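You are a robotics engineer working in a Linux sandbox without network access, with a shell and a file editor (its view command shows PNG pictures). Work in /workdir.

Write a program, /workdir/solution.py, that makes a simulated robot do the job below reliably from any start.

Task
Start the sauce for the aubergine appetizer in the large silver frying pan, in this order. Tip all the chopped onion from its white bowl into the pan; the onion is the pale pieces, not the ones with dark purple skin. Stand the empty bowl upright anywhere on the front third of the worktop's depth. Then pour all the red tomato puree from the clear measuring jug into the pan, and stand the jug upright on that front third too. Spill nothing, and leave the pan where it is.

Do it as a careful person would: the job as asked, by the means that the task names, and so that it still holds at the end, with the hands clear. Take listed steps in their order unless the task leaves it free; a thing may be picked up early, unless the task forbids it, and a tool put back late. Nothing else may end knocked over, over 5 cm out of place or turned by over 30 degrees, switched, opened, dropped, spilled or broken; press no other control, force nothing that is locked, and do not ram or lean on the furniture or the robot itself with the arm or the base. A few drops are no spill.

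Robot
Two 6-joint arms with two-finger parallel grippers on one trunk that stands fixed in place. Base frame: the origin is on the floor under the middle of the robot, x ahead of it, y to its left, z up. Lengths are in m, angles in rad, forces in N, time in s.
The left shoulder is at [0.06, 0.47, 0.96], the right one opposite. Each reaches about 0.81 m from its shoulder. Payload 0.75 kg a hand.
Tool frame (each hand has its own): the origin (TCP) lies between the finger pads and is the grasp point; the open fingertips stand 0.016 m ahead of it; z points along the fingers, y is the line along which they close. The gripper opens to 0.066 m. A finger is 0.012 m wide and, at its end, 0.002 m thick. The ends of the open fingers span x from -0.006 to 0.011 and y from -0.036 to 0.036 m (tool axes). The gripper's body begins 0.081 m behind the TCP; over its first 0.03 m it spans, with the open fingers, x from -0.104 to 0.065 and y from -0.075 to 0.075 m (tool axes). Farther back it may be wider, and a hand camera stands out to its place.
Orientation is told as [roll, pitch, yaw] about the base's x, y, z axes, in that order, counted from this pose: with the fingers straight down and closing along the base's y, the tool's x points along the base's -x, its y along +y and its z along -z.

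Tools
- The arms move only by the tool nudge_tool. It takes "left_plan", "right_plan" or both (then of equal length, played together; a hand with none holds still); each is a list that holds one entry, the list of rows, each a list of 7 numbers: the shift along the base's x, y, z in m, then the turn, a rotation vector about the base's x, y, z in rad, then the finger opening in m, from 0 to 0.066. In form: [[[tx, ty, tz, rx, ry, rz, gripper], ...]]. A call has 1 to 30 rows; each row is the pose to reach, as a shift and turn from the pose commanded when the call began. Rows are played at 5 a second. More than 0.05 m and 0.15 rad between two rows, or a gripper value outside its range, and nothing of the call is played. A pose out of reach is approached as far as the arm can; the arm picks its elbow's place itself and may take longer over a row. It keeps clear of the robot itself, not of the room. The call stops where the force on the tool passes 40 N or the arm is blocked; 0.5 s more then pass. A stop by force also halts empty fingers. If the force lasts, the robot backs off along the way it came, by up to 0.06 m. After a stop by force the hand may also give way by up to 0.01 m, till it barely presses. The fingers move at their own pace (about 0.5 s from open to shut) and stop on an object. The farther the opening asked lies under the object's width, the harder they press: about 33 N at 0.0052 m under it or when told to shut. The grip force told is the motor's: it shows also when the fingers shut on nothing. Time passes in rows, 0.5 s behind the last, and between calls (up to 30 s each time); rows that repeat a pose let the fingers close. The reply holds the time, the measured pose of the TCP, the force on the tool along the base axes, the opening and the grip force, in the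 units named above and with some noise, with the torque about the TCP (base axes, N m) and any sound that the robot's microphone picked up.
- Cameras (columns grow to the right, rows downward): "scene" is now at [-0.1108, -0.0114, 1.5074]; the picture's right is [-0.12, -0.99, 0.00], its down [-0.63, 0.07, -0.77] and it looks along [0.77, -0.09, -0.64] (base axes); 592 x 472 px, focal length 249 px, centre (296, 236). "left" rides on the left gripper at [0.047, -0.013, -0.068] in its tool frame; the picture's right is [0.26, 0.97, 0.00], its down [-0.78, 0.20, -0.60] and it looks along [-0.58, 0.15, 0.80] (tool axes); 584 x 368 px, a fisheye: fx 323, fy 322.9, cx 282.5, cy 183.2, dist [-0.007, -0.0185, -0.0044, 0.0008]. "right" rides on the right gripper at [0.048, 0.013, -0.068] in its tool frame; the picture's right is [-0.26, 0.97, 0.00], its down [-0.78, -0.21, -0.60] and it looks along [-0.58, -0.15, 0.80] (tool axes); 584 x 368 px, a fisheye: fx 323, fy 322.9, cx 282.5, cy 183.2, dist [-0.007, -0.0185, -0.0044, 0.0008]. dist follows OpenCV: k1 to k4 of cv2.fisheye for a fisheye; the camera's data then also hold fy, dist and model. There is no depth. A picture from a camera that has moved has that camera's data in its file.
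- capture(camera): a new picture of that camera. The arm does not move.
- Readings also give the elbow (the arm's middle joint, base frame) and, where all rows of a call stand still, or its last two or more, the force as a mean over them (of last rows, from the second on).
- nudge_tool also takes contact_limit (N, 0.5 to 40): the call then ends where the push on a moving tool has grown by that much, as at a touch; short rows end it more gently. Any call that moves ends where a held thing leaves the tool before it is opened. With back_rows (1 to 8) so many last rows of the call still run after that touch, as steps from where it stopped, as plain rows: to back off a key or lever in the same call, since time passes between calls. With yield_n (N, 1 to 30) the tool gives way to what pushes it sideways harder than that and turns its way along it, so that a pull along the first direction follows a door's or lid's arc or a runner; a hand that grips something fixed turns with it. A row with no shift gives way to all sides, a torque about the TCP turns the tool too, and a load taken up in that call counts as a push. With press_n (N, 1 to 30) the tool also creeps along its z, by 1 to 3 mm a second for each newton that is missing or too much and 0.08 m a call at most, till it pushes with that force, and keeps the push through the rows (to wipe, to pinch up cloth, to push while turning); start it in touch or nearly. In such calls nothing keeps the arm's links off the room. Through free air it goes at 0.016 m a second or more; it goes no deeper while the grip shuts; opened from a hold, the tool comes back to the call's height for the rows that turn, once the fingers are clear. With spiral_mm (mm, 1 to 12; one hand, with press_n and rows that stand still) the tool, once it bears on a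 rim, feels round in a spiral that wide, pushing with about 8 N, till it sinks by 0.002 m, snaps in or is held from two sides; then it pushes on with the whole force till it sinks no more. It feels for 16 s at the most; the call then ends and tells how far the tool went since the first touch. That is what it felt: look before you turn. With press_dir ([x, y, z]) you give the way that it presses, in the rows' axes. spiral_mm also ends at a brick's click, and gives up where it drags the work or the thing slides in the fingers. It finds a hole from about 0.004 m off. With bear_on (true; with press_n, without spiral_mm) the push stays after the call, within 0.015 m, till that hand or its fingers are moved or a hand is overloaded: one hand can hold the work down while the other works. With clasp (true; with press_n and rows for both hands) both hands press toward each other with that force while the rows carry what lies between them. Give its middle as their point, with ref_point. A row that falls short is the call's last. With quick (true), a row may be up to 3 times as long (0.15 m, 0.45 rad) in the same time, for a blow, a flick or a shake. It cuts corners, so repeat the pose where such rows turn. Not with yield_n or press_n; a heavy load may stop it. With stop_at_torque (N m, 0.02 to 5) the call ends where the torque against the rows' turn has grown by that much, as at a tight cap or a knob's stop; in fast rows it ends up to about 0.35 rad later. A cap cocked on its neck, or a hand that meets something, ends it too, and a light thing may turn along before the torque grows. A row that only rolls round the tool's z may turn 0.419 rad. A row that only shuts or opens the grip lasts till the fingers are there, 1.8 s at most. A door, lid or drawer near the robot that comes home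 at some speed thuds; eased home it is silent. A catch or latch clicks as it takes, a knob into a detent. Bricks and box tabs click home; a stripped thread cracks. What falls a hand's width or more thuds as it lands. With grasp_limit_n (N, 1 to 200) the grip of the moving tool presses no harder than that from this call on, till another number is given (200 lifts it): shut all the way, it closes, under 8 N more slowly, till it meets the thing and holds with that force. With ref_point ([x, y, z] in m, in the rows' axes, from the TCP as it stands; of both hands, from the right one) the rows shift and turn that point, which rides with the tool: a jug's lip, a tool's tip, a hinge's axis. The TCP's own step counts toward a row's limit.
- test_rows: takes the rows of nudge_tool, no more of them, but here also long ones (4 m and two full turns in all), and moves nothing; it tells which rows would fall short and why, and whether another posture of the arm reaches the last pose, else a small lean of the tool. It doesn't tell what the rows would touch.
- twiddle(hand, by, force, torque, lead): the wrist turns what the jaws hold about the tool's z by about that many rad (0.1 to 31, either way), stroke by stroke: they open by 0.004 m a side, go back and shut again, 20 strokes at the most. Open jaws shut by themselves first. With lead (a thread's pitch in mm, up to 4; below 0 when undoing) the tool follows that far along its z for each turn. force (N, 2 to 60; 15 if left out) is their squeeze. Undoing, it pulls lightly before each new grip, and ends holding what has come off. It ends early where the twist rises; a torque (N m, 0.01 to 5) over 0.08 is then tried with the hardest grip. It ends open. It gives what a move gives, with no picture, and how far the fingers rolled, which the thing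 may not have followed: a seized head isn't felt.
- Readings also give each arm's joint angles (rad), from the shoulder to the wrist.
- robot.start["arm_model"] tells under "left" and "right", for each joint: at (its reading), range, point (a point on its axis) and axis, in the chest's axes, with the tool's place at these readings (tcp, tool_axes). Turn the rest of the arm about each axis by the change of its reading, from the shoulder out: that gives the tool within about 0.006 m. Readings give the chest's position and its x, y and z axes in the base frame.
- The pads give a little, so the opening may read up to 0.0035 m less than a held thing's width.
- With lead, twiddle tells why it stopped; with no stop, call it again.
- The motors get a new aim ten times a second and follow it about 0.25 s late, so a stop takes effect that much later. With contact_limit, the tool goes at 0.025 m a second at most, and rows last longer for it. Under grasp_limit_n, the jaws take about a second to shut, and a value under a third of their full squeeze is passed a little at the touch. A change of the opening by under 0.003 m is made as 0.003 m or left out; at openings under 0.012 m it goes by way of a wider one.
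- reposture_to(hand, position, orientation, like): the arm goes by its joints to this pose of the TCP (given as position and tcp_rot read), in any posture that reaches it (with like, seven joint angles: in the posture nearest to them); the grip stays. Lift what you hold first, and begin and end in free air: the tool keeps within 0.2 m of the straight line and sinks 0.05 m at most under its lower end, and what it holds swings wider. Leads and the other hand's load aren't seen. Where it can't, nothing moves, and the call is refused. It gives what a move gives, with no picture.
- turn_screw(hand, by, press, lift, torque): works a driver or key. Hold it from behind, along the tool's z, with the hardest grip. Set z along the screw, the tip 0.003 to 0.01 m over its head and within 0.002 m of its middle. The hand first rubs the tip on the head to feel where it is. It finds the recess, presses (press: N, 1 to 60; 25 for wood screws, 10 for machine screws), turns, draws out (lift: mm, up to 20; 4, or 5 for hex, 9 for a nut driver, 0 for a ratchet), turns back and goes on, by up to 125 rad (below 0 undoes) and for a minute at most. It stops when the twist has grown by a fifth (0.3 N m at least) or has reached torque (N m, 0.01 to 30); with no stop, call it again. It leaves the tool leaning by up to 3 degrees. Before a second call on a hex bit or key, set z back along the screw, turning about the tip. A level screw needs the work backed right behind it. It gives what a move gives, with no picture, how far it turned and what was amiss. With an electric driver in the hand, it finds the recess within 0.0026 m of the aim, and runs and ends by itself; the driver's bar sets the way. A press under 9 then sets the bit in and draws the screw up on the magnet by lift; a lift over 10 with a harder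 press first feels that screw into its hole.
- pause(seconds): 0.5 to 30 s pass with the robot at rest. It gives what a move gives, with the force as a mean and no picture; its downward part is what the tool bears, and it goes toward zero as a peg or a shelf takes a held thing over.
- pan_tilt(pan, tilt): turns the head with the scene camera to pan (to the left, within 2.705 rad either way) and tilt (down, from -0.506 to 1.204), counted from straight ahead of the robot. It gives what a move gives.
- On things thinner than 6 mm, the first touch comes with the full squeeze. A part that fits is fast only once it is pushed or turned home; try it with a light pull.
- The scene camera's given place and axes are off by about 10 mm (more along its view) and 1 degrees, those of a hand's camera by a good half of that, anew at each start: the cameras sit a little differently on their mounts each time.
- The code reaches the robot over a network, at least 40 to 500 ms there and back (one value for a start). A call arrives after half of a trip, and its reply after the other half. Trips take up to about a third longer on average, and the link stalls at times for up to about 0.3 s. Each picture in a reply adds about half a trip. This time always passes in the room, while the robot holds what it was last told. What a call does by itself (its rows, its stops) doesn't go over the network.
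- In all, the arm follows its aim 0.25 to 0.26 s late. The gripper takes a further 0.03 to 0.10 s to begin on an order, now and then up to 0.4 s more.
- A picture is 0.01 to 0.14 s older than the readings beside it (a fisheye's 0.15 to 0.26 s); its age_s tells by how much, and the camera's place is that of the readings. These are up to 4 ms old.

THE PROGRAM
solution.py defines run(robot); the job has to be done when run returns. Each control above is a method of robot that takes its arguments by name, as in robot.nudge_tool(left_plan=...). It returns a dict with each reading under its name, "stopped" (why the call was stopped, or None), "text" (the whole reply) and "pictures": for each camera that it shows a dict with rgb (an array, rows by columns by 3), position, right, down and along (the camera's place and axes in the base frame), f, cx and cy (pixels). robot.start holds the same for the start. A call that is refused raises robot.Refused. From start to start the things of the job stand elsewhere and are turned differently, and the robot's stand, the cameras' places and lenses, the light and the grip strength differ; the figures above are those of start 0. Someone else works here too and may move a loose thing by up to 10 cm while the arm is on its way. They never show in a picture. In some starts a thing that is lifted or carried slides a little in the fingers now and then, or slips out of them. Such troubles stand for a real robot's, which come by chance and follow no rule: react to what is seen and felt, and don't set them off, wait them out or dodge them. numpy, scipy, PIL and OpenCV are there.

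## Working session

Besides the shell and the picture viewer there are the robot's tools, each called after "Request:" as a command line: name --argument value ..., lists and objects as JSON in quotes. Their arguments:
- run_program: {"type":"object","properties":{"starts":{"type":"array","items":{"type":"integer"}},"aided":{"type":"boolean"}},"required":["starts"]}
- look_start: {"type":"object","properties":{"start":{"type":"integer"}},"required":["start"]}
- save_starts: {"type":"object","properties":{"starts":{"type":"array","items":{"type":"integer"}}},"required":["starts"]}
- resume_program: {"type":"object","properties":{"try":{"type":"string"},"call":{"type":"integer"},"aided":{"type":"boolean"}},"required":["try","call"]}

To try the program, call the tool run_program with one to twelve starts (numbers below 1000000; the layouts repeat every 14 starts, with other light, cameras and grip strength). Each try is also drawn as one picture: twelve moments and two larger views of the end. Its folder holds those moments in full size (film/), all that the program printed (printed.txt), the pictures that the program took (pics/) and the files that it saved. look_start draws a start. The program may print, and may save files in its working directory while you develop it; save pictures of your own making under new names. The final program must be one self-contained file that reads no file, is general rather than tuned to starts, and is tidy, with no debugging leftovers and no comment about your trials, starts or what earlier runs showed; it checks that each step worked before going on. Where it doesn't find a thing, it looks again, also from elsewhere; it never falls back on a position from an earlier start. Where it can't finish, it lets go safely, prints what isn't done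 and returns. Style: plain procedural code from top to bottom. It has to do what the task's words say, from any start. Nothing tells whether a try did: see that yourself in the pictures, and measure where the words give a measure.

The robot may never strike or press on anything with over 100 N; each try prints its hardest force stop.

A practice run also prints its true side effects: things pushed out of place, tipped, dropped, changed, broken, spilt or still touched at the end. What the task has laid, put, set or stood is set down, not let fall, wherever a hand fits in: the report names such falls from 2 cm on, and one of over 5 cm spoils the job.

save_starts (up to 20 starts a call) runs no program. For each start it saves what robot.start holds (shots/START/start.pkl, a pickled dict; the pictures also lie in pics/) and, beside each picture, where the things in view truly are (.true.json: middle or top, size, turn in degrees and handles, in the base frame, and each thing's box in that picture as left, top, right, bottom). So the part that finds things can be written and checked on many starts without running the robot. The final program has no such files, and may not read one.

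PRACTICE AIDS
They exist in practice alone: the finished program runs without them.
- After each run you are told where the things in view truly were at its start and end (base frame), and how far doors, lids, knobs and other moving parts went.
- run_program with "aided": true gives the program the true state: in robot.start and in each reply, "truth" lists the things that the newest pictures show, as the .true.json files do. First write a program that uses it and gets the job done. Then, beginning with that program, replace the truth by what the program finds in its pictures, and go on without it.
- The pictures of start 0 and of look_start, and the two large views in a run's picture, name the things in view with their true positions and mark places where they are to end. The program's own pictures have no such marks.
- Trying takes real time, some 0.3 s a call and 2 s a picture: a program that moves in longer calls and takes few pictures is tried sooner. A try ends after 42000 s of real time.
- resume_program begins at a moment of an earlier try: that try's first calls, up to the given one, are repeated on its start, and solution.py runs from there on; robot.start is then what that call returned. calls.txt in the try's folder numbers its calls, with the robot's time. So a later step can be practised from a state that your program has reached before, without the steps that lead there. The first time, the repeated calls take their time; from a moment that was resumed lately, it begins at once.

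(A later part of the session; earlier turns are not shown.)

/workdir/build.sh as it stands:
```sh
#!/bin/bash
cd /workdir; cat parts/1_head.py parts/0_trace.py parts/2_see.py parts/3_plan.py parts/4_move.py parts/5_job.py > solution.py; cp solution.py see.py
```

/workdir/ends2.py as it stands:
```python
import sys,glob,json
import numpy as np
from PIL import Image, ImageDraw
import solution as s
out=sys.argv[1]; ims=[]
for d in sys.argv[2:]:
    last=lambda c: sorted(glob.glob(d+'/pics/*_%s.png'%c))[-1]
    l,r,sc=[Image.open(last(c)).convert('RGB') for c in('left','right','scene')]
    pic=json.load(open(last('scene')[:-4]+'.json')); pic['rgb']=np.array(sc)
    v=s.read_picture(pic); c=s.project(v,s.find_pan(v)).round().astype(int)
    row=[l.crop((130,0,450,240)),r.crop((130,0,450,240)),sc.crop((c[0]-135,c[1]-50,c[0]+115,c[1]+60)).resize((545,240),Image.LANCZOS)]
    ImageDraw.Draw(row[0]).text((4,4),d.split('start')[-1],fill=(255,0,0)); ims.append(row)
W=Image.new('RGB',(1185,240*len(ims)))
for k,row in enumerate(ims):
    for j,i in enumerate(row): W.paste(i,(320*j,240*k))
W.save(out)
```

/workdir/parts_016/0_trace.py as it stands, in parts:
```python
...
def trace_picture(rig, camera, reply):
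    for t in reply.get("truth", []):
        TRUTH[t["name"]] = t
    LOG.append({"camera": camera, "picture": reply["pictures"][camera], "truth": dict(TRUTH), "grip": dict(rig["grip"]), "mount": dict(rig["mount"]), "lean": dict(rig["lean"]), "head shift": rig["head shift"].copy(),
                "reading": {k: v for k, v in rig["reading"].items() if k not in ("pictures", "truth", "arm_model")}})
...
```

Request:
run_program --starts '[112,113,114,115,116,117,118,119,120,121,122,123]' --aided false

```text
start 112: the program ran to its end; ended at 199 s after 97 calls; force stops 0; side effects: none; picture: runs/018_start112/film.png
truly, at the start (base frame, m): onion bowl middle [0.574, 0.279, 0.895], turned 169.0 degrees; frying pan middle [0.55, -0.103, 0.905], turned -90.0 degrees; tomato jug middle [0.615, -0.282, 0.92], turned -90.0 degrees; aubergine bowl middle [0.58, 0.8, 0.903], turned -90.0 degrees
truly, at the end (base frame, m): onion bowl middle [0.576, 0.286, 0.895], turned 178.0 degrees; frying pan middle [0.55, -0.103, 0.905], turned -90.0 degrees; worktop top [0.582, 0.264, 0.86], turned -90.0 degrees; tomato jug middle [0.623, -0.281, 0.92], turned -113.0 degrees; oven temperature knob middle [0.432, -0.607, 0.811], turned to 0.0 degrees (shut 0.0, open 250.0); oven mode knob middle [0.432, -0.722, 0.811], turned to 0.0 degrees (shut 0.0, open 120.0); aubergine bowl middle [0.58, 0.8, 0.903], turned -90.0 degrees
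truly, parts that move: oven temperature knob turns from 0 (shut) to 250 (open) degrees: 0 at the start, 0 to 0 on the way, 0 at the end; oven mode knob turns from 0 (shut) to 120 (open) degrees: 0 at the start, 0 to 0 on the way, 0 at the end; kitchen scale tare button slides from 0 (shut) to 2 (open) mm: -0 at the start, -0 to -0 on the way, -0 at the end; top narrow drawer slides from 0 (shut) to 380 (open) mm: 0 at the start, 0 to 0 on the way, 0 at the end; second narrow drawer slides from 0 (shut) to 380 (open) mm: 0 at the start, 0 to 0 on the way, 0 at the end
Done: the bowl and the jug are emptied into the pan and stand on the front third.

start 113: the program ran to its end; ended at 182 s after 102 calls; force stops 0; side effects: none; picture: runs/018_start113/film.png
truly, at the start (base frame, m): onion bowl middle [0.556, 0.276, 0.895], turned 27.0 degrees; frying pan middle [0.5, -0.103, 0.905], turned -90.0 degrees; worktop top [0.532, 0.264, 0.86], turned -90.0 degrees; tomato jug middle [0.565, -0.282, 0.92], turned -90.0 degrees
truly, at the end (base frame, m): onion bowl middle [0.551, 0.28, 0.895], turned 25.0 degrees; frying pan middle [0.5, -0.103, 0.905], turned -90.0 degrees; worktop top [0.532, 0.264, 0.86], turned -90.0 degrees; tomato jug middle [0.581, -0.276, 0.92], turned -98.0 degrees; oven temperature knob middle [0.382, -0.607, 0.811], turned to 0.0 degrees (shut 0.0, open 250.0); aubergine bowl middle [0.53, 0.8, 0.903], turned -90.0 degrees; oven mode knob middle [0.382, -0.722, 0.811], turned to 0.0 degrees (shut 0.0, open 120.0)
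truly, parts that move: oven temperature knob turns from 0 (shut) to 250 (open) degrees: 0 at the start, 0 to 0 on the way, 0 at the end; oven mode knob turns from 0 (shut) to 120 (open) degrees: 0 at the start, 0 to 0 on the way, 0 at the end; kitchen scale tare button slides from 0 (shut) to 2 (open) mm: -0 at the start, -0 to -0 on the way, -0 at the end; top narrow drawer slides from 0 (shut) to 380 (open) mm: 0 at the start, 0 to 0 on the way, 0 at the end; second narrow drawer slides from 0 (shut) to 380 (open) mm: 0 at the start, 0 to 0 on the way, 0 at the end
Done: the bowl and the jug are emptied into the pan and stand on the front third.

start 114: the program ran to its end; ended at 179 s after 97 calls; force stops 0; side effects: none; picture: runs/018_start114/film.png
truly, at the start (base frame, m): onion bowl middle [0.459, 0.237, 0.895], turned 153.0 degrees; frying pan middle [0.45, -0.153, 0.905], turned -90.0 degrees; worktop top [0.482, 0.214, 0.86], turned -90.0 degrees; tomato jug middle [0.515, -0.332, 0.92], turned -90.0 degrees
truly, at the end (base frame, m): onion bowl middle [0.458, 0.241, 0.895], turned 163.0 degrees; frying pan middle [0.449, -0.153, 0.905], turned -91.0 degrees; worktop top [0.482, 0.214, 0.86], turned -90.0 degrees; tomato jug middle [0.511, -0.326, 0.92], turned -103.0 degrees; aubergine bowl middle [0.48, 0.75, 0.903], turned -90.0 degrees; oven temperature knob middle [0.332, -0.657, 0.811], turned to 0.0 degrees (shut 0.0, open 250.0); aubergine middle [0.685, 0.649, 0.923], turned -98.0 degrees; oven mode knob middle [0.332, -0.772, 0.811], turned to 0.0 degrees (shut 0.0, open 120.0); garlic bulb middle [0.69, 0.49, 0.908], turned -90.0 degrees
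truly, parts that move: oven temperature knob turns from 0 (shut) to 250 (open) degrees: 0 at the start, 0 to 0 on the way, 0 at the end; oven mode knob turns from 0 (shut) to 120 (open) degrees: 0 at the start, 0 to 0 on the way, 0 at the end; kitchen scale tare button slides from 0 (shut) to 2 (open) mm: -0 at the start, -0 to -0 on the way, -0 at the end; top narrow drawer slides from 0 (shut) to 380 (open) mm: 0 at the start, 0 to 0 on the way, 0 at the end; second narrow drawer slides from 0 (shut) to 380 (open) mm: 0 at the start, 0 to 0 on the way, 0 at the end
Done: the bowl and the jug are emptied into the pan and stand on the front third.

start 115: the program ran to its end; ended at 223 s after 114 calls; force stops 0; side effects: none; picture: runs/018_start115/film.png
truly, at the start (base frame, m): onion bowl middle [0.567, 0.223, 0.895], turned 7.0 degrees; frying pan middle [0.5, -0.153, 0.905], turned -90.0 degrees; worktop top [0.532, 0.214, 0.86], turned -90.0 degrees; tomato jug middle [0.565, -0.332, 0.92], turned -90.0 degrees; aubergine bowl middle [0.53, 0.75, 0.903], turned -90.0 degrees
truly, at the end (base frame, m): onion bowl middle [0.55, 0.225, 0.895], turned 16.0 degrees; frying pan middle [0.5, -0.153, 0.905], turned -90.0 degrees; worktop top [0.532, 0.214, 0.86], turned -90.0 degrees; tomato jug middle [0.578, -0.327, 0.92], turned -93.0 degrees; aubergine bowl middle [0.53, 0.75, 0.903], turned -90.0 degrees; oven temperature knob middle [0.382, -0.657, 0.811], turned to 0.0 degrees (shut 0.0, open 250.0); oven mode knob middle [0.382, -0.772, 0.811], turned to 0.0 degrees (shut 0.0, open 120.0)
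truly, parts that move: oven temperature knob turns from 0 (shut) to 250 (open) degrees: 0 at the start, 0 to 0 on the way, 0 at the end; oven mode knob turns from 0 (shut) to 120 (open) degrees: 0 at the start, 0 to 0 on the way, 0 at the end; kitchen scale tare button slides from 0 (shut) to 2 (open) mm: -0 at the start, -0 to -0 on the way, -0 at the end; top narrow drawer slides from 0 (shut) to 380 (open) mm: 0 at the start, 0 to 0 on the way, 0 at the end; second narrow drawer slides from 0 (shut) to 380 (open) mm: 0 at the start, 0 to 0 on the way, 0 at the end
The jug has left the fingers; looking for it.
Done: the bowl and the jug are emptied into the pan and stand on the front third.

start 116: the program ran to its end; ended at 199 s after 100 calls; force stops 0; side effects: none; picture: runs/018_start116/film.png
truly, at the start (base frame, m): onion bowl middle [0.514, 0.268, 0.895], turned -41.0 degrees; frying pan middle [0.5, -0.103, 0.905], turned -90.0 degrees; worktop top [0.532, 0.264, 0.86], turned -90.0 degrees; tomato jug middle [0.565, -0.282, 0.92], turned -90.0 degrees
truly, at the end (base frame, m): onion bowl middle [0.509, 0.269, 0.895], turned -45.0 degrees; frying pan middle [0.499, -0.103, 0.905], turned -91.0 degrees; worktop top [0.532, 0.264, 0.86], turned -90.0 degrees; tomato jug middle [0.558, -0.279, 0.92], turned -106.0 degrees; oven temperature knob middle [0.382, -0.607, 0.811], turned to 0.0 degrees (shut 0.0, open 250.0); oven mode knob middle [0.382, -0.722, 0.811], turned to 0.0 degrees (shut 0.0, open 120.0); aubergine bowl middle [0.53, 0.8, 0.903], turned -90.0 degrees
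truly, parts that move: oven temperature knob turns from 0 (shut) to 250 (open) degrees: 0 at the start, 0 to 0 on the way, 0 at the end; oven mode knob turns from 0 (shut) to 120 (open) degrees: 0 at the start, 0 to 0 on the way, 0 at the end; kitchen scale tare button slides from 0 (shut) to 2 (open) mm: -0 at the start, -0 to -0 on the way, -0 at the end; top narrow drawer slides from 0 (shut) to 380 (open) mm: 0 at the start, 0 to 0 on the way, 0 at the end; second narrow drawer slides from 0 (shut) to 380 (open) mm: 0 at the start, 0 to 0 on the way, 0 at the end
Done: the bowl and the jug are emptied into the pan and stand on the front third.

start 117: the program ran to its end; ended at 181 s after 103 calls; force stops 2, the hardest at 40 N; side effects: none; picture: runs/018_start117/film.png
truly, at the start (base frame, m): onion bowl middle [0.58, 0.273, 0.895], turned -71.0 degrees; frying pan middle [0.55, -0.103, 0.905], turned -90.0 degrees; tomato jug middle [0.615, -0.282, 0.92], turned -90.0 degrees
truly, at the end (base frame, m): onion bowl middle [0.57, 0.273, 0.895], turned -77.0 degrees; frying pan middle [0.55, -0.103, 0.905], turned -90.0 degrees; worktop top [0.582, 0.264, 0.86], turned -90.0 degrees; tomato jug middle [0.643, -0.268, 0.92], turned -84.0 degrees; oven temperature knob middle [0.432, -0.607, 0.811], turned to 0.0 degrees (shut 0.0, open 250.0); oven mode knob middle [0.432, -0.722, 0.811], turned to 0.0 degrees (shut 0.0, open 120.0); aubergine bowl middle [0.58, 0.8, 0.903], turned -90.0 degrees
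truly, parts that move: oven temperature knob turns from 0 (shut) to 250 (open) degrees: 0 at the start, 0 to 0 on the way, 0 at the end; oven mode knob turns from 0 (shut) to 120 (open) degrees: 0 at the start, 0 to 0 on the way, 0 at the end; kitchen scale tare button slides from 0 (shut) to 2 (open) mm: -0 at the start, -0 to -0 on the way, -0 at the end; top narrow drawer slides from 0 (shut) to 380 (open) mm: 0 at the start, 0 to 0 on the way, 0 at the end; second narrow drawer slides from 0 (shut) to 380 (open) mm: 0 at the start, 0 to 0 on the way, 0 at the end
Done: the bowl and the jug are emptied into the pan and stand on the front third.

start 118: the program ran to its end; ended at 187 s after 107 calls; force stops 0; side effects: none; picture: runs/018_start118/film.png
truly, at the start (base frame, m): onion bowl middle [0.556, 0.26, 0.895], turned -172.0 degrees; frying pan middle [0.5, -0.103, 0.905], turned -90.0 degrees; worktop top [0.532, 0.264, 0.86], turned -90.0 degrees; tomato jug middle [0.565, -0.282, 0.92], turned -90.0 degrees
truly, at the end (base frame, m): onion bowl middle [0.559, 0.273, 0.895], turned -164.0 degrees; frying pan middle [0.5, -0.103, 0.905], turned -90.0 degrees; worktop top [0.532, 0.264, 0.86], turned -90.0 degrees; tomato jug middle [0.575, -0.277, 0.92], turned -114.0 degrees; oven temperature knob middle [0.382, -0.607, 0.811], turned to 0.0 degrees (shut 0.0, open 250.0); oven mode knob middle [0.382, -0.722, 0.811], turned to 0.0 degrees (shut 0.0, open 120.0); aubergine bowl middle [0.53, 0.8, 0.903], turned -90.0 degrees; front left ring knob middle [0.382, -0.838, 0.811], turned to 270.0 degrees (shut 270.0, open 0.0)
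truly, parts that move: oven temperature knob turns from 0 (shut) to 250 (open) degrees: 0 at the start, 0 to 0 on the way, 0 at the end; oven mode knob turns from 0 (shut) to 120 (open) degrees: 0 at the start, 0 to 0 on the way, 0 at the end; kitchen scale tare button slides from 0 (shut) to 2 (open) mm: -0 at the start, -0 to -0 on the way, -0 at the end; top narrow drawer slides from 0 (shut) to 380 (open) mm: 0 at the start, 0 to 0 on the way, 0 at the end; second narrow drawer slides from 0 (shut) to 380 (open) mm: 0 at the start, 0 to 0 on the way, 0 at the end; front left ring knob turns from 270 (shut) to 0 (open) degrees: 270 at the start, 270 to 270 on the way, 270 at the end
Done: the bowl and the jug are emptied into the pan and stand on the front third.

start 119: the program ran to its end; ended at 186 s after 102 calls; force stops 0; side effects: none; picture: runs/018_start119/film.png
truly, at the start (base frame, m): onion bowl middle [0.618, 0.218, 0.895], turned 3.0 degrees; frying pan middle [0.55, -0.153, 0.905], turned -90.0 degrees; worktop top [0.582, 0.214, 0.86], turned -90.0 degrees; tomato jug middle [0.615, -0.332, 0.92], turned -90.0 degrees; aubergine bowl middle [0.58, 0.75, 0.903], turned -90.0 degrees
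truly, at the end (base frame, m): onion bowl middle [0.592, 0.221, 0.895], turned -8.0 degrees; frying pan middle [0.55, -0.153, 0.905], turned -90.0 degrees; worktop top [0.582, 0.214, 0.86], turned -90.0 degrees; tomato jug middle [0.623, -0.335, 0.92], turned -110.0 degrees; oven temperature knob middle [0.432, -0.657, 0.811], turned to 0.0 degrees (shut 0.0, open 250.0); aubergine bowl middle [0.58, 0.75, 0.903], turned -90.0 degrees; oven mode knob middle [0.432, -0.772, 0.811], turned to 0.0 degrees (shut 0.0, open 120.0)
truly, parts that move: oven temperature knob turns from 0 (shut) to 250 (open) degrees: 0 at the start, 0 to 0 on the way, 0 at the end; oven mode knob turns from 0 (shut) to 120 (open) degrees: 0 at the start, 0 to 0 on the way, 0 at the end; kitchen scale tare button slides from 0 (shut) to 2 (open) mm: -0 at the start, -0 to -0 on the way, -0 at the end; top narrow drawer slides from 0 (shut) to 380 (open) mm: 0 at the start, 0 to 0 on the way, 0 at the end; second narrow drawer slides from 0 (shut) to 380 (open) mm: 0 at the start, 0 to 0 on the way, 0 at the end
Done: the bowl and the jug are emptied into the pan and stand on the front third.

start 120: the program ran to its end; ended at 211 s after 94 calls; force stops 0; side effects: none; picture: runs/018_start120/film.png
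truly, at the start (base frame, m): onion bowl middle [0.501, 0.284, 0.895], turned 111.0 degrees; frying pan middle [0.45, -0.103, 0.905], turned -90.0 degrees; worktop top [0.482, 0.264, 0.86], turned -90.0 degrees; tomato jug middle [0.515, -0.282, 0.92], turned -90.0 degrees
truly, at the end (base frame, m): onion bowl middle [0.504, 0.286, 0.895], turned 113.0 degrees; frying pan middle [0.449, -0.103, 0.905], turned -90.0 degrees; worktop top [0.482, 0.264, 0.86], turned -90.0 degrees; tomato jug middle [0.51, -0.278, 0.92], turned -102.0 degrees; oven temperature knob middle [0.332, -0.607, 0.811], turned to 0.0 degrees (shut 0.0, open 250.0); aubergine bowl middle [0.48, 0.8, 0.903], turned -90.0 degrees; oven mode knob middle [0.332, -0.722, 0.811], turned to 0.0 degrees (shut 0.0, open 120.0); garlic bulb middle [0.69, 0.54, 0.908], turned -90.0 degrees; aubergine middle [0.685, 0.699, 0.923], turned -98.0 degrees
truly, parts that move: oven temperature knob turns from 0 (shut) to 250 (open) degrees: 0 at the start, 0 to 0 on the way, 0 at the end; oven mode knob turns from 0 (shut) to 120 (open) degrees: 0 at the start, 0 to 0 on the way, 0 at the end; kitchen scale tare button slides from 0 (shut) to 2 (open) mm: -0 at the start, -0 to -0 on the way, -0 at the end; top narrow drawer slides from 0 (shut) to 380 (open) mm: 0 at the start, 0 to 0 on the way, 0 at the end; second narrow drawer slides from 0 (shut) to 380 (open) mm: 0 at the start, 0 to 0 on the way, 0 at the end
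Done: the bowl and the jug are emptied into the pan and stand on the front third.

start 121: the program ran to its end; ended at 173 s after 91 calls; force stops 0; side effects: none; picture: runs/018_start121/film.png
truly, at the start (base frame, m): onion bowl middle [0.462, 0.236, 0.895], turned 75.0 degrees; frying pan middle [0.45, -0.153, 0.905], turned -90.0 degrees; worktop top [0.482, 0.214, 0.86], turned -90.0 degrees; tomato jug middle [0.515, -0.332, 0.92], turned -90.0 degrees; aubergine bowl middle [0.48, 0.75, 0.903], turned -90.0 degrees
truly, at the end (base frame, m): onion bowl middle [0.463, 0.234, 0.895], turned 84.0 degrees; frying pan middle [0.45, -0.153, 0.905], turned -90.0 degrees; worktop top [0.482, 0.214, 0.86], turned -90.0 degrees; tomato jug middle [0.521, -0.314, 0.92], turned -90.0 degrees; aubergine bowl middle [0.48, 0.75, 0.903], turned -90.0 degrees; oven temperature knob middle [0.332, -0.657, 0.811], turned to 0.0 degrees (shut 0.0, open 250.0); garlic bulb middle [0.69, 0.49, 0.908], turned -90.0 degrees; aubergine middle [0.685, 0.649, 0.923], turned -98.0 degrees; oven mode knob middle [0.332, -0.772, 0.811], turned to 0.0 degrees (shut 0.0, open 120.0); tablespoon middle [0.65, -0.5, 0.869], turned 0.0 degrees
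truly, parts that move: oven temperature knob turns from 0 (shut) to 250 (open) degrees: 0 at the start, 0 to 0 on the way, 0 at the end; oven mode knob turns from 0 (shut) to 120 (open) degrees: 0 at the start, 0 to 0 on the way, 0 at the end; kitchen scale tare button slides from 0 (shut) to 2 (open) mm: -0 at the start, -0 to -0 on the way, -0 at the end; top narrow drawer slides from 0 (shut) to 380 (open) mm: 0 at the start, 0 to 0 on the way, 0 at the end; second narrow drawer slides from 0 (shut) to 380 (open) mm: 0 at the start, 0 to 0 on the way, 0 at the end
Done: the bowl and the jug are emptied into the pan and stand on the front third.

start 122: the program ran to its end; ended at 178 s after 98 calls; force stops 0; side effects: none; picture: runs/018_start122/film.png
truly, at the start (base frame, m): onion bowl middle [0.489, 0.282, 0.895], turned -104.0 degrees; frying pan middle [0.45, -0.103, 0.905], turned -90.0 degrees; worktop top [0.482, 0.264, 0.86], turned -90.0 degrees; tomato jug middle [0.515, -0.282, 0.92], turned -90.0 degrees
truly, at the end (base frame, m): onion bowl middle [0.488, 0.288, 0.895], turned -96.0 degrees; frying pan middle [0.45, -0.103, 0.905], turned -90.0 degrees; worktop top [0.482, 0.264, 0.86], turned -90.0 degrees; tomato jug middle [0.509, -0.273, 0.92], turned -104.0 degrees; oven temperature knob middle [0.332, -0.607, 0.811], turned to 0.0 degrees (shut 0.0, open 250.0); aubergine bowl middle [0.48, 0.8, 0.903], turned -90.0 degrees; oven mode knob middle [0.332, -0.722, 0.811], turned to 0.0 degrees (shut 0.0, open 120.0); garlic bulb middle [0.69, 0.54, 0.908], turned -90.0 degrees; aubergine middle [0.685, 0.699, 0.923], turned -98.0 degrees; tablespoon middle [0.65, -0.45, 0.869], turned 0.0 degrees
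truly, parts that move: oven temperature knob turns from 0 (shut) to 250 (open) degrees: 0 at the start, 0 to 0 on the way, 0 at the end; oven mode knob turns from 0 (shut) to 120 (open) degrees: 0 at the start, 0 to 0 on the way, 0 at the end; kitchen scale tare button slides from 0 (shut) to 2 (open) mm: -0 at the start, -0 to -0 on the way, -0 at the end; top narrow drawer slides from 0 (shut) to 380 (open) mm: 0 at the start, 0 to 0 on the way, 0 at the end; second narrow drawer slides from 0 (shut) to 380 (open) mm: 0 at the start, 0 to 0 on the way, 0 at the end
Done: the bowl and the jug are emptied into the pan and stand on the front third.

start 123: the program ran to its end; ended at 226 s after 119 calls; force stops 0; side effects: none; picture: runs/018_start123/film.png
truly, at the start (base frame, m): onion bowl middle [0.565, 0.27, 0.895], turned 95.0 degrees; frying pan middle [0.5, -0.103, 0.905], turned -90.0 degrees; worktop top [0.532, 0.264, 0.86], turned -90.0 degrees; tomato jug middle [0.565, -0.282, 0.92], turned -90.0 degrees; aubergine bowl middle [0.53, 0.8, 0.903], turned -90.0 degrees
truly, at the end (base frame, m): onion bowl middle [0.555, 0.311, 0.895], turned 74.0 degrees; frying pan middle [0.5, -0.103, 0.905], turned -90.0 degrees; worktop top [0.532, 0.264, 0.86], turned -90.0 degrees; tomato jug middle [0.579, -0.268, 0.92], turned -97.0 degrees; oven temperature knob middle [0.382, -0.607, 0.811], turned to 0.0 degrees (shut 0.0, open 250.0); oven mode knob middle [0.382, -0.722, 0.811], turned to 0.0 degrees (shut 0.0, open 120.0); aubergine bowl middle [0.53, 0.8, 0.903], turned -90.0 degrees
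truly, parts that move: oven temperature knob turns from 0 (shut) to 250 (open) degrees: 0 at the start, 0 to 0 on the way, 0 at the end; oven mode knob turns from 0 (shut) to 120 (open) degrees: 0 at the start, 0 to 0 on the way, 0 at the end; kitchen scale tare button slides from 0 (shut) to 2 (open) mm: -0 at the start, -0 to -0 on the way, -0 at the end; top narrow drawer slides from 0 (shut) to 380 (open) mm: 0 at the start, 0 to 0 on the way, 0 at the end; second narrow drawer slides from 0 (shut) to 380 (open) mm: 0 at the start, 0 to 0 on the way, 0 at the end
The bowl has left the fingers; looking for it.
Done: the bowl and the jug are emptied into the pan and stand on the front third.
```

```bash
cd /workdir; cmp solution.py runs/018_start112/solution.py && cp solution.py solution_018.py; python3 ends2.py v/m1.png runs/018_start11[2-5]; python3 ends2.py v/m2.png runs/018_start11[6-9]; python3 ends2.py v/m3.png runs/018_start12[0-3]; for n in 115 117 123; do echo $n; ls runs/018_start$n/pics | grep png | sed 's/.png//' | tr '\n' ' '; echo; done; awk '{printf "%s:%s%s ", $1,$2,($4=="nudge_tool"?"":substr($4,1,1))} NF>4{print $0}' runs/018_start117/calls.txt; ls runs/018_start117/film
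```

```text
115
000_left 000_right 000_scene 002_left 005_right 007_scene 009_left 010_scene 013_left 026_scene 063_left 067_scene 069_right 073_right 088_right 091_right 104_scene 131_right 134_right 138_scene 140_scene 
117
000_left 000_right 000_scene 002_left 006_right 008_scene 010_left 011_scene 018_left 031_scene 062_left 066_scene 068_right 072_right 088_scene 120_right 124_scene 126_scene 
123
000_left 000_right 000_scene 002_left 005_right 007_scene 009_left 010_scene 013_left 033_left 035_left 036_scene 041_left 055_scene 088_left 092_scene 094_right 098_right 111_scene 140_right 143_scene 145_scene 
1:5.0 2:5.1c 3:10.3 4:10.4c 5:11.8p 6:11.9c 7:16.1 8:16.2c 9:17.0c 10:20.0 11:21.0 12:22.0 13:22.8 14:23.6 15:23.7c 16:26.0 17:27.2 18:28.0 19:29.6 20:30.8 21:32.4 22:34.8 23:36.2 24:39.2 25:39.3c 26:44.1 27:48.5 28:54.7 29:60.2 30:62.9 31:63.9 32:65.9 33:66.9 34:67.7 35:68.5 36:69.3 37:70.1 38:70.9 39:71.7 40:72.5 41:73.3 42:74.1 43:74.9 44:75.7 45:76.5 46:79.0 47:81.2 48:83.0 49:83.8 50:83.8c 51:88.2 52:89.3p 53:89.4c 54:94.2 55:94.3c 56:97.7 57:98.7 58:98.7c 59:101.1 60:102.1 61:102.9 62:103.8 63:105.4 64:106.2 65:107.3 66:108.2 67:109.8 68:112.8 69:113.6 70:116.7 71:116.8c 72:122.8 73:128.6 74:134.4 75:139.0 76:145.5 77:146.7 78:150.7 79:152.1 80:152.9 81:153.8 82:156.2 83:157.0 84:157.9 85:158.7 86:159.5 87:160.3 88:161.1 89:161.9 90:162.7 91:163.5 92:164.3 93:165.1 94:166.8 95:169.0 96:171.4 97:172.4 98:172.5c 99:178.1 100:179.2p 101:179.2c 102:180.6p 103:180.7c 00_0s.png
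01_12s.png
02_27s.png
03_39s.png
04_55s.png
05_72s.png
06_89s.png
07_110s.png
08_129s.png
09_147s.png
10_178s.png
11_181s.png
```

View /workdir/v/m1.png

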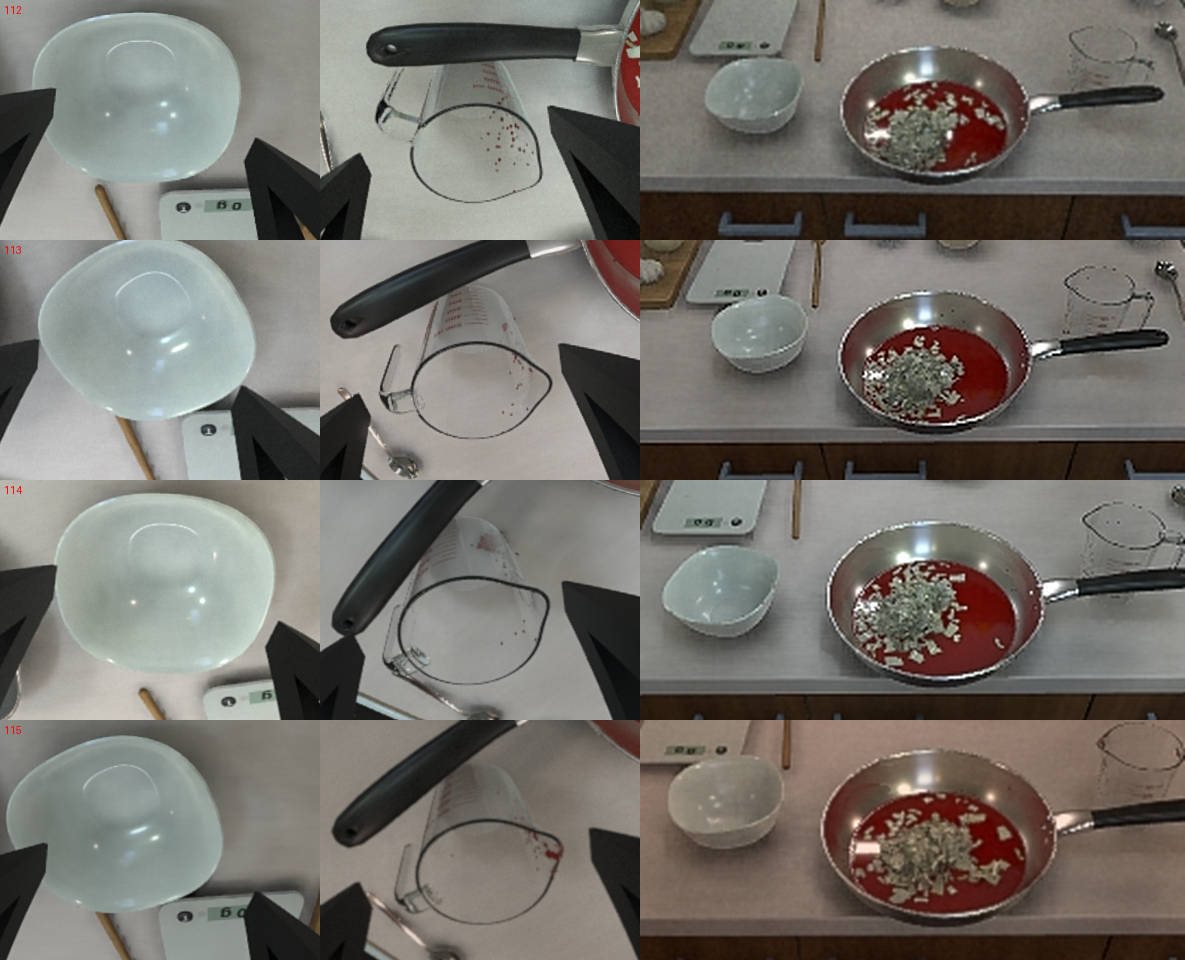

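View /workdir/v/m2.png

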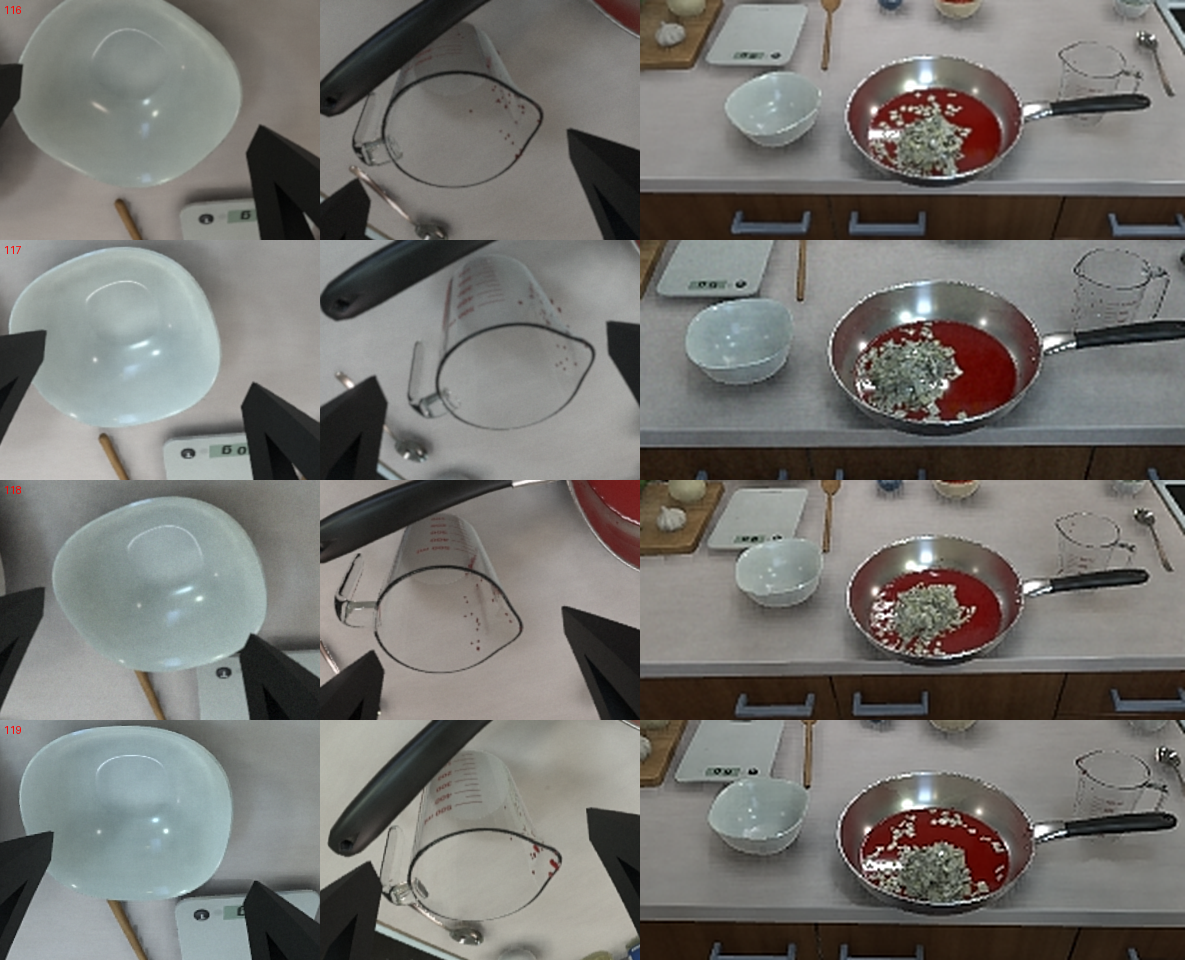

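View /workdir/v/m3.png

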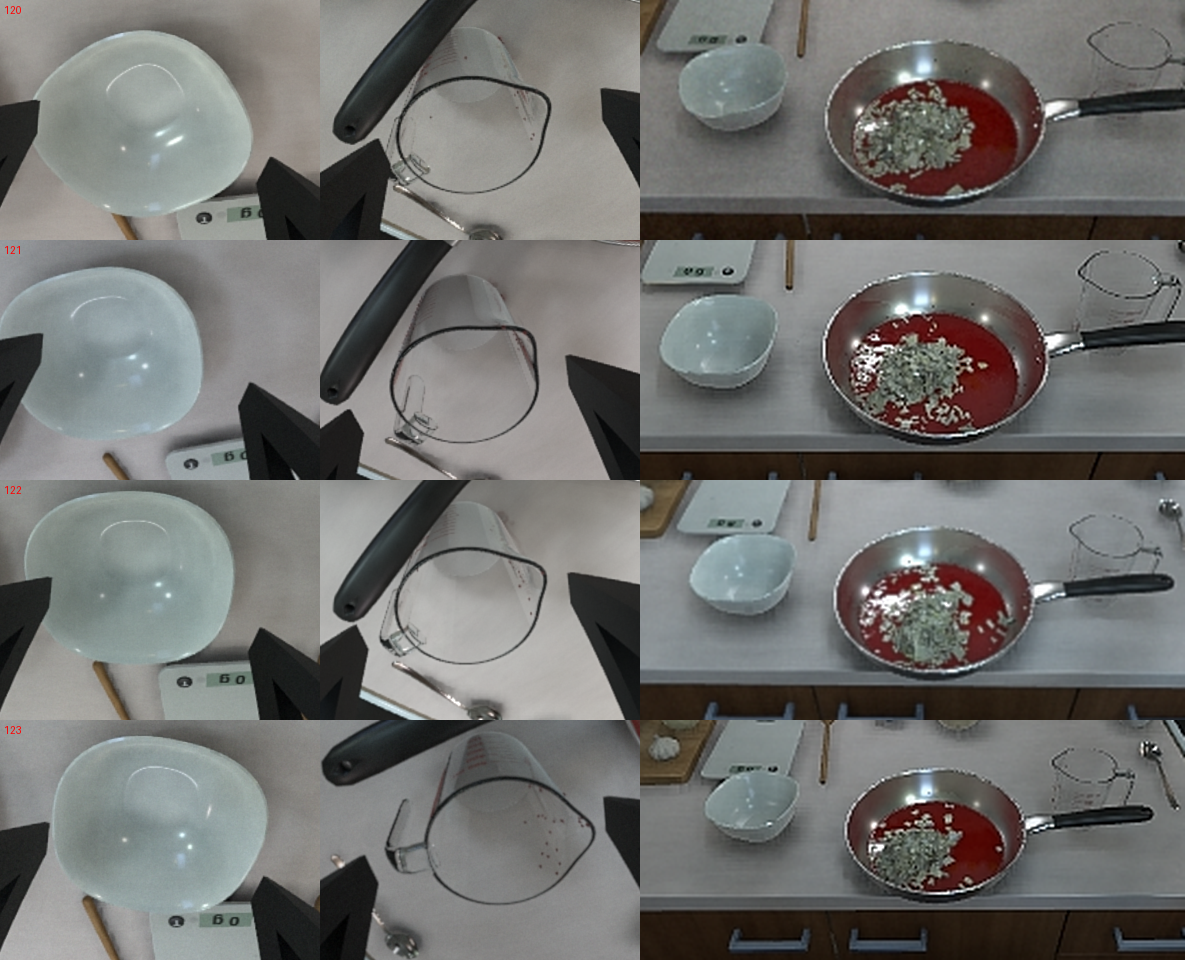

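```bash
cd /workdir; python3 - <<'E'
def sub(f,a,b):
    s=open('parts/'+f).read(); assert s.count(a)==1,(f,a,s.count(a)); open('parts/'+f,'w').write(s.replace(a,b))
sub('0_trace.py','''    for t in reply.get("truth", []):
''','''    for t in reply.get("truth", []) + rig["reading"].get("truth", []) * ("truth" not in reply):
''')
E
./build.sh; python3 -c "import solution"; grep -c trace solution.py
```

```text
31
```

Request:
run_program --starts '[117,115,123]' --aided true

```text
start 117: the program ran to its end; ended at 179 s after 108 calls; force stops 2, the hardest at 40 N; side effects: none; picture: runs/019_start117/film.png
truly, at the start (base frame, m): onion bowl middle [0.58, 0.273, 0.895], turned -71.0 degrees; frying pan middle [0.55, -0.103, 0.905], turned -90.0 degrees; tomato jug middle [0.615, -0.282, 0.92], turned -90.0 degrees
truly, at the end (base frame, m): onion bowl middle [0.583, 0.283, 0.895], turned -65.0 degrees; frying pan middle [0.55, -0.103, 0.905], turned -90.0 degrees; worktop top [0.582, 0.264, 0.86], turned -90.0 degrees; tomato jug middle [0.648, -0.273, 0.92], turned -86.0 degrees; oven temperature knob middle [0.432, -0.607, 0.811], turned to 0.0 degrees (shut 0.0, open 250.0); oven mode knob middle [0.432, -0.722, 0.811], turned to 0.0 degrees (shut 0.0, open 120.0); aubergine bowl middle [0.58, 0.8, 0.903], turned -90.0 degrees
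truly, parts that move: oven temperature knob turns from 0 (shut) to 250 (open) degrees: 0 at the start, 0 to 0 on the way, 0 at the end; oven mode knob turns from 0 (shut) to 120 (open) degrees: 0 at the start, 0 to 0 on the way, 0 at the end; kitchen scale tare button slides from 0 (shut) to 2 (open) mm: -0 at the start, -0 to -0 on the way, -0 at the end; top narrow drawer slides from 0 (shut) to 380 (open) mm: 0 at the start, 0 to 0 on the way, 0 at the end; second narrow drawer slides from 0 (shut) to 380 (open) mm: 0 at the start, 0 to 0 on the way, 0 at the end
Done: the bowl and the jug are emptied into the pan and stand on the front third.

start 115: the program ran to its end; ended at 191 s after 100 calls; force stops 0; side effects: none; picture: runs/019_start115/film.png
truly, at the start (base frame, m): onion bowl middle [0.567, 0.223, 0.895], turned 7.0 degrees; frying pan middle [0.5, -0.153, 0.905], turned -90.0 degrees; worktop top [0.532, 0.214, 0.86], turned -90.0 degrees; tomato jug middle [0.565, -0.332, 0.92], turned -90.0 degrees; aubergine bowl middle [0.53, 0.75, 0.903], turned -90.0 degrees
truly, at the end (base frame, m): onion bowl middle [0.565, 0.222, 0.895], turned 10.0 degrees; frying pan middle [0.5, -0.153, 0.905], turned -90.0 degrees; worktop top [0.532, 0.214, 0.86], turned -90.0 degrees; tomato jug middle [0.584, -0.328, 0.92], turned -98.0 degrees; oven temperature knob middle [0.382, -0.657, 0.811], turned to 0.0 degrees (shut 0.0, open 250.0); aubergine bowl middle [0.53, 0.75, 0.903], turned -90.0 degrees; oven mode knob middle [0.382, -0.772, 0.811], turned to 0.0 degrees (shut 0.0, open 120.0)
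truly, parts that move: oven temperature knob turns from 0 (shut) to 250 (open) degrees: 0 at the start, 0 to 0 on the way, 0 at the end; oven mode knob turns from 0 (shut) to 120 (open) degrees: 0 at the start, 0 to 0 on the way, 0 at the end; kitchen scale tare button slides from 0 (shut) to 2 (open) mm: -0 at the start, -0 to -0 on the way, -0 at the end; top narrow drawer slides from 0 (shut) to 380 (open) mm: 0 at the start, 0 to 0 on the way, 0 at the end; second narrow drawer slides from 0 (shut) to 380 (open) mm: 0 at the start, 0 to 0 on the way, 0 at the end
Done: the bowl and the jug are emptied into the pan and stand on the front third.

start 123: the program ran to its end; ended at 194 s after 105 calls; force stops 0; side effects: none; picture: runs/019_start123/film.png
truly, at the start (base frame, m): onion bowl middle [0.565, 0.27, 0.895], turned 95.0 degrees; frying pan middle [0.5, -0.103, 0.905], turned -90.0 degrees; worktop top [0.532, 0.264, 0.86], turned -90.0 degrees; tomato jug middle [0.565, -0.282, 0.92], turned -90.0 degrees; aubergine bowl middle [0.53, 0.8, 0.903], turned -90.0 degrees
truly, at the end (base frame, m): onion bowl middle [0.566, 0.275, 0.895], turned 101.0 degrees; frying pan middle [0.5, -0.103, 0.905], turned -90.0 degrees; worktop top [0.532, 0.264, 0.86], turned -90.0 degrees; tomato jug middle [0.586, -0.266, 0.92], turned -92.0 degrees; oven temperature knob middle [0.382, -0.607, 0.811], turned to 0.0 degrees (shut 0.0, open 250.0); oven mode knob middle [0.382, -0.722, 0.811], turned to 0.0 degrees (shut 0.0, open 120.0); aubergine bowl middle [0.53, 0.8, 0.903], turned -90.0 degrees; front left ring knob middle [0.382, -0.838, 0.811], turned to 270.0 degrees (shut 270.0, open 0.0)
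truly, parts that move: oven temperature knob turns from 0 (shut) to 250 (open) degrees: 0 at the start, 0 to 0 on the way, 0 at the end; oven mode knob turns from 0 (shut) to 120 (open) degrees: 0 at the start, 0 to 0 on the way, 0 at the end; kitchen scale tare button slides from 0 (shut) to 2 (open) mm: -0 at the start, -0 to -0 on the way, -0 at the end; top narrow drawer slides from 0 (shut) to 380 (open) mm: 0 at the start, 0 to 0 on the way, 0 at the end; second narrow drawer slides from 0 (shut) to 380 (open) mm: 0 at the start, 0 to 0 on the way, 0 at the end; front left ring knob turns from 270 (shut) to 0 (open) degrees: 270 at the start, 270 to 270 on the way, 270 at the end
Done: the bowl and the jug are emptied into the pan and stand on the front third.
```

```bash
cd /workdir; cp solution_018.py solution.py; grep -n "stopped" runs/019_*/trace.txt | cut -c1-400; awk '/^t/{n++} 1' runs/019_start117/trace.txt | grep -B14 -A4 "stopped" | cut -c1-170
```

```text
runs/019_start117/trace.txt:95:t144.0 r [ 0.598 -0.115  1.096] err [  4   2 -23] [-2  2  0] F [-18 -16 -10] q [ 0.7  0.7  0.6 -0.3  1.2  0.5] w 0.0063 33 stopped in row 27 (right hand): the force on the tool passed its limit at 40 N (the readings are from after the stop); the commanded pose is now the measured one
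runs/019_start117/trace.txt:96:t145.2 r [ 0.603 -0.137  1.07 ] err [-17 161 -20] [-2  5 41] F [-25 -20 -14] q [ 0.7  0.7  0.7 -0.4  1.2  0.6] w 0.0063 33 stopped in row 3 (right hand): the force on the tool passed its limit at 40 N (the readings are from after the stop); the commanded pose is now the measured one
   TRUE [0.618, -0.274, 0.922] yaw -78.0 tilt 3 [0.859, 0.985] ('ERR', [-6.0, -1.0, -4.0])
t111.2 r [ 0.622 -0.296  1.081] err [ 2  3 -9] [0 1 0] F [-26 -15 -14] q [ 0.5  0.6  0.8 -0.7  1.4  1.2] w 0.0068 33 
t112.0 r [ 0.621 -0.297  1.082] err [ 2  2 -8] [0 1 0] F [-21 -13 -14] q [ 0.5  0.6  0.8 -0.7  1.4  1.2] w 0.0068 33 
   TRUE [0.65, -0.273, 1.035] yaw -80.0 tilt 1 [0.973, 1.096] 
   . plan 0.625 131.776 30.0
t115.3 r [ 0.594 -0.124  1.104] err [ 0 -7  5] [ 1 -1 -1] F [-23 -19 -14] q [ 0.7  0.6  0.8 -0.3  1.1  0.5] w 0.0068 33 
   . pan? [0.551, -0.001, 0.915] 85 120 0.593
   . pan now [0.866, -1.419, 0.0]
   TRUE [0.595, -0.087, 1.054] yaw -32.0 tilt 3 [0.99, 1.118] 
t121.4 r [ 0.575 -0.092  1.074] err [1 3 5] [1 0 2] F [3 1 3] q [ 0.9  0.6  1.2 -1.5  1.   1. ] w 0.0065 33 
t127.0 r [ 0.55  -0.069  1.049] err [ 0 -1  3] [0 0 0] F [3 3 4] q [ 1.   0.8  1.3 -2.   1.2  1. ] w 0.0065 33 
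t132.8 r [ 0.502 -0.011  1.084] err [-1  4  0] [0 0 0] F [2 4 3] q [ 1.   0.9  1.3 -2.6  1.5  0.8] w 0.0063 33 
t137.4 r [ 0.504 -0.016  1.078] err [ 1  0 -6] [-1  0  0] F [0 1 1] q [ 1.   0.9  1.3 -2.6  1.5  0.8] w 0.0063 33 
   TRUE [0.561, -0.037, 1.079] yaw 101.0 tilt 119 [0.976, 1.182] 
t144.0 r [ 0.598 -0.115  1.096] err [  4   2 -23] [-2  2  0] F [-18 -16 -10] q [ 0.7  0.7  0.6 -0.3  1.2  0.5] w 0.0063 33 stopped in row 27 (right hand): the force on th
t145.2 r [ 0.603 -0.137  1.07 ] err [-17 161 -20] [-2  5 41] F [-25 -20 -14] q [ 0.7  0.7  0.7 -0.4  1.2  0.6] w 0.0063 33 stopped in row 3 (right hand): the force on the
t149.2 r [ 0.621 -0.291  1.068] err [  2   7 -22] [-1  3  1] F [ -5  -2 -11] q [ 0.5  0.6  0.8 -0.7  1.4  1.1] w 0.0063 33 
t150.4 r [ 0.624 -0.297  1.084] err [ 4  2 -6] [0 1 0] F [  1   0 -11] q [ 0.5  0.6  0.8 -0.7  1.4  1.1] w 0.0061 33 
t151.2 r [ 0.62  -0.3    1.096] err [ 0 -1  6] [0 0 0] F [31 18  9] q [ 0.5  0.6  0.8 -0.7  1.4  1.2] w 0.0063 33 
t152.0 r [ 0.62  -0.301  1.09 ] err [ 1 -2  0] [0 0 0] F [31 17  9] q [ 0.5  0.6  0.8 -0.7  1.4  1.2] w 0.0063 34 
```

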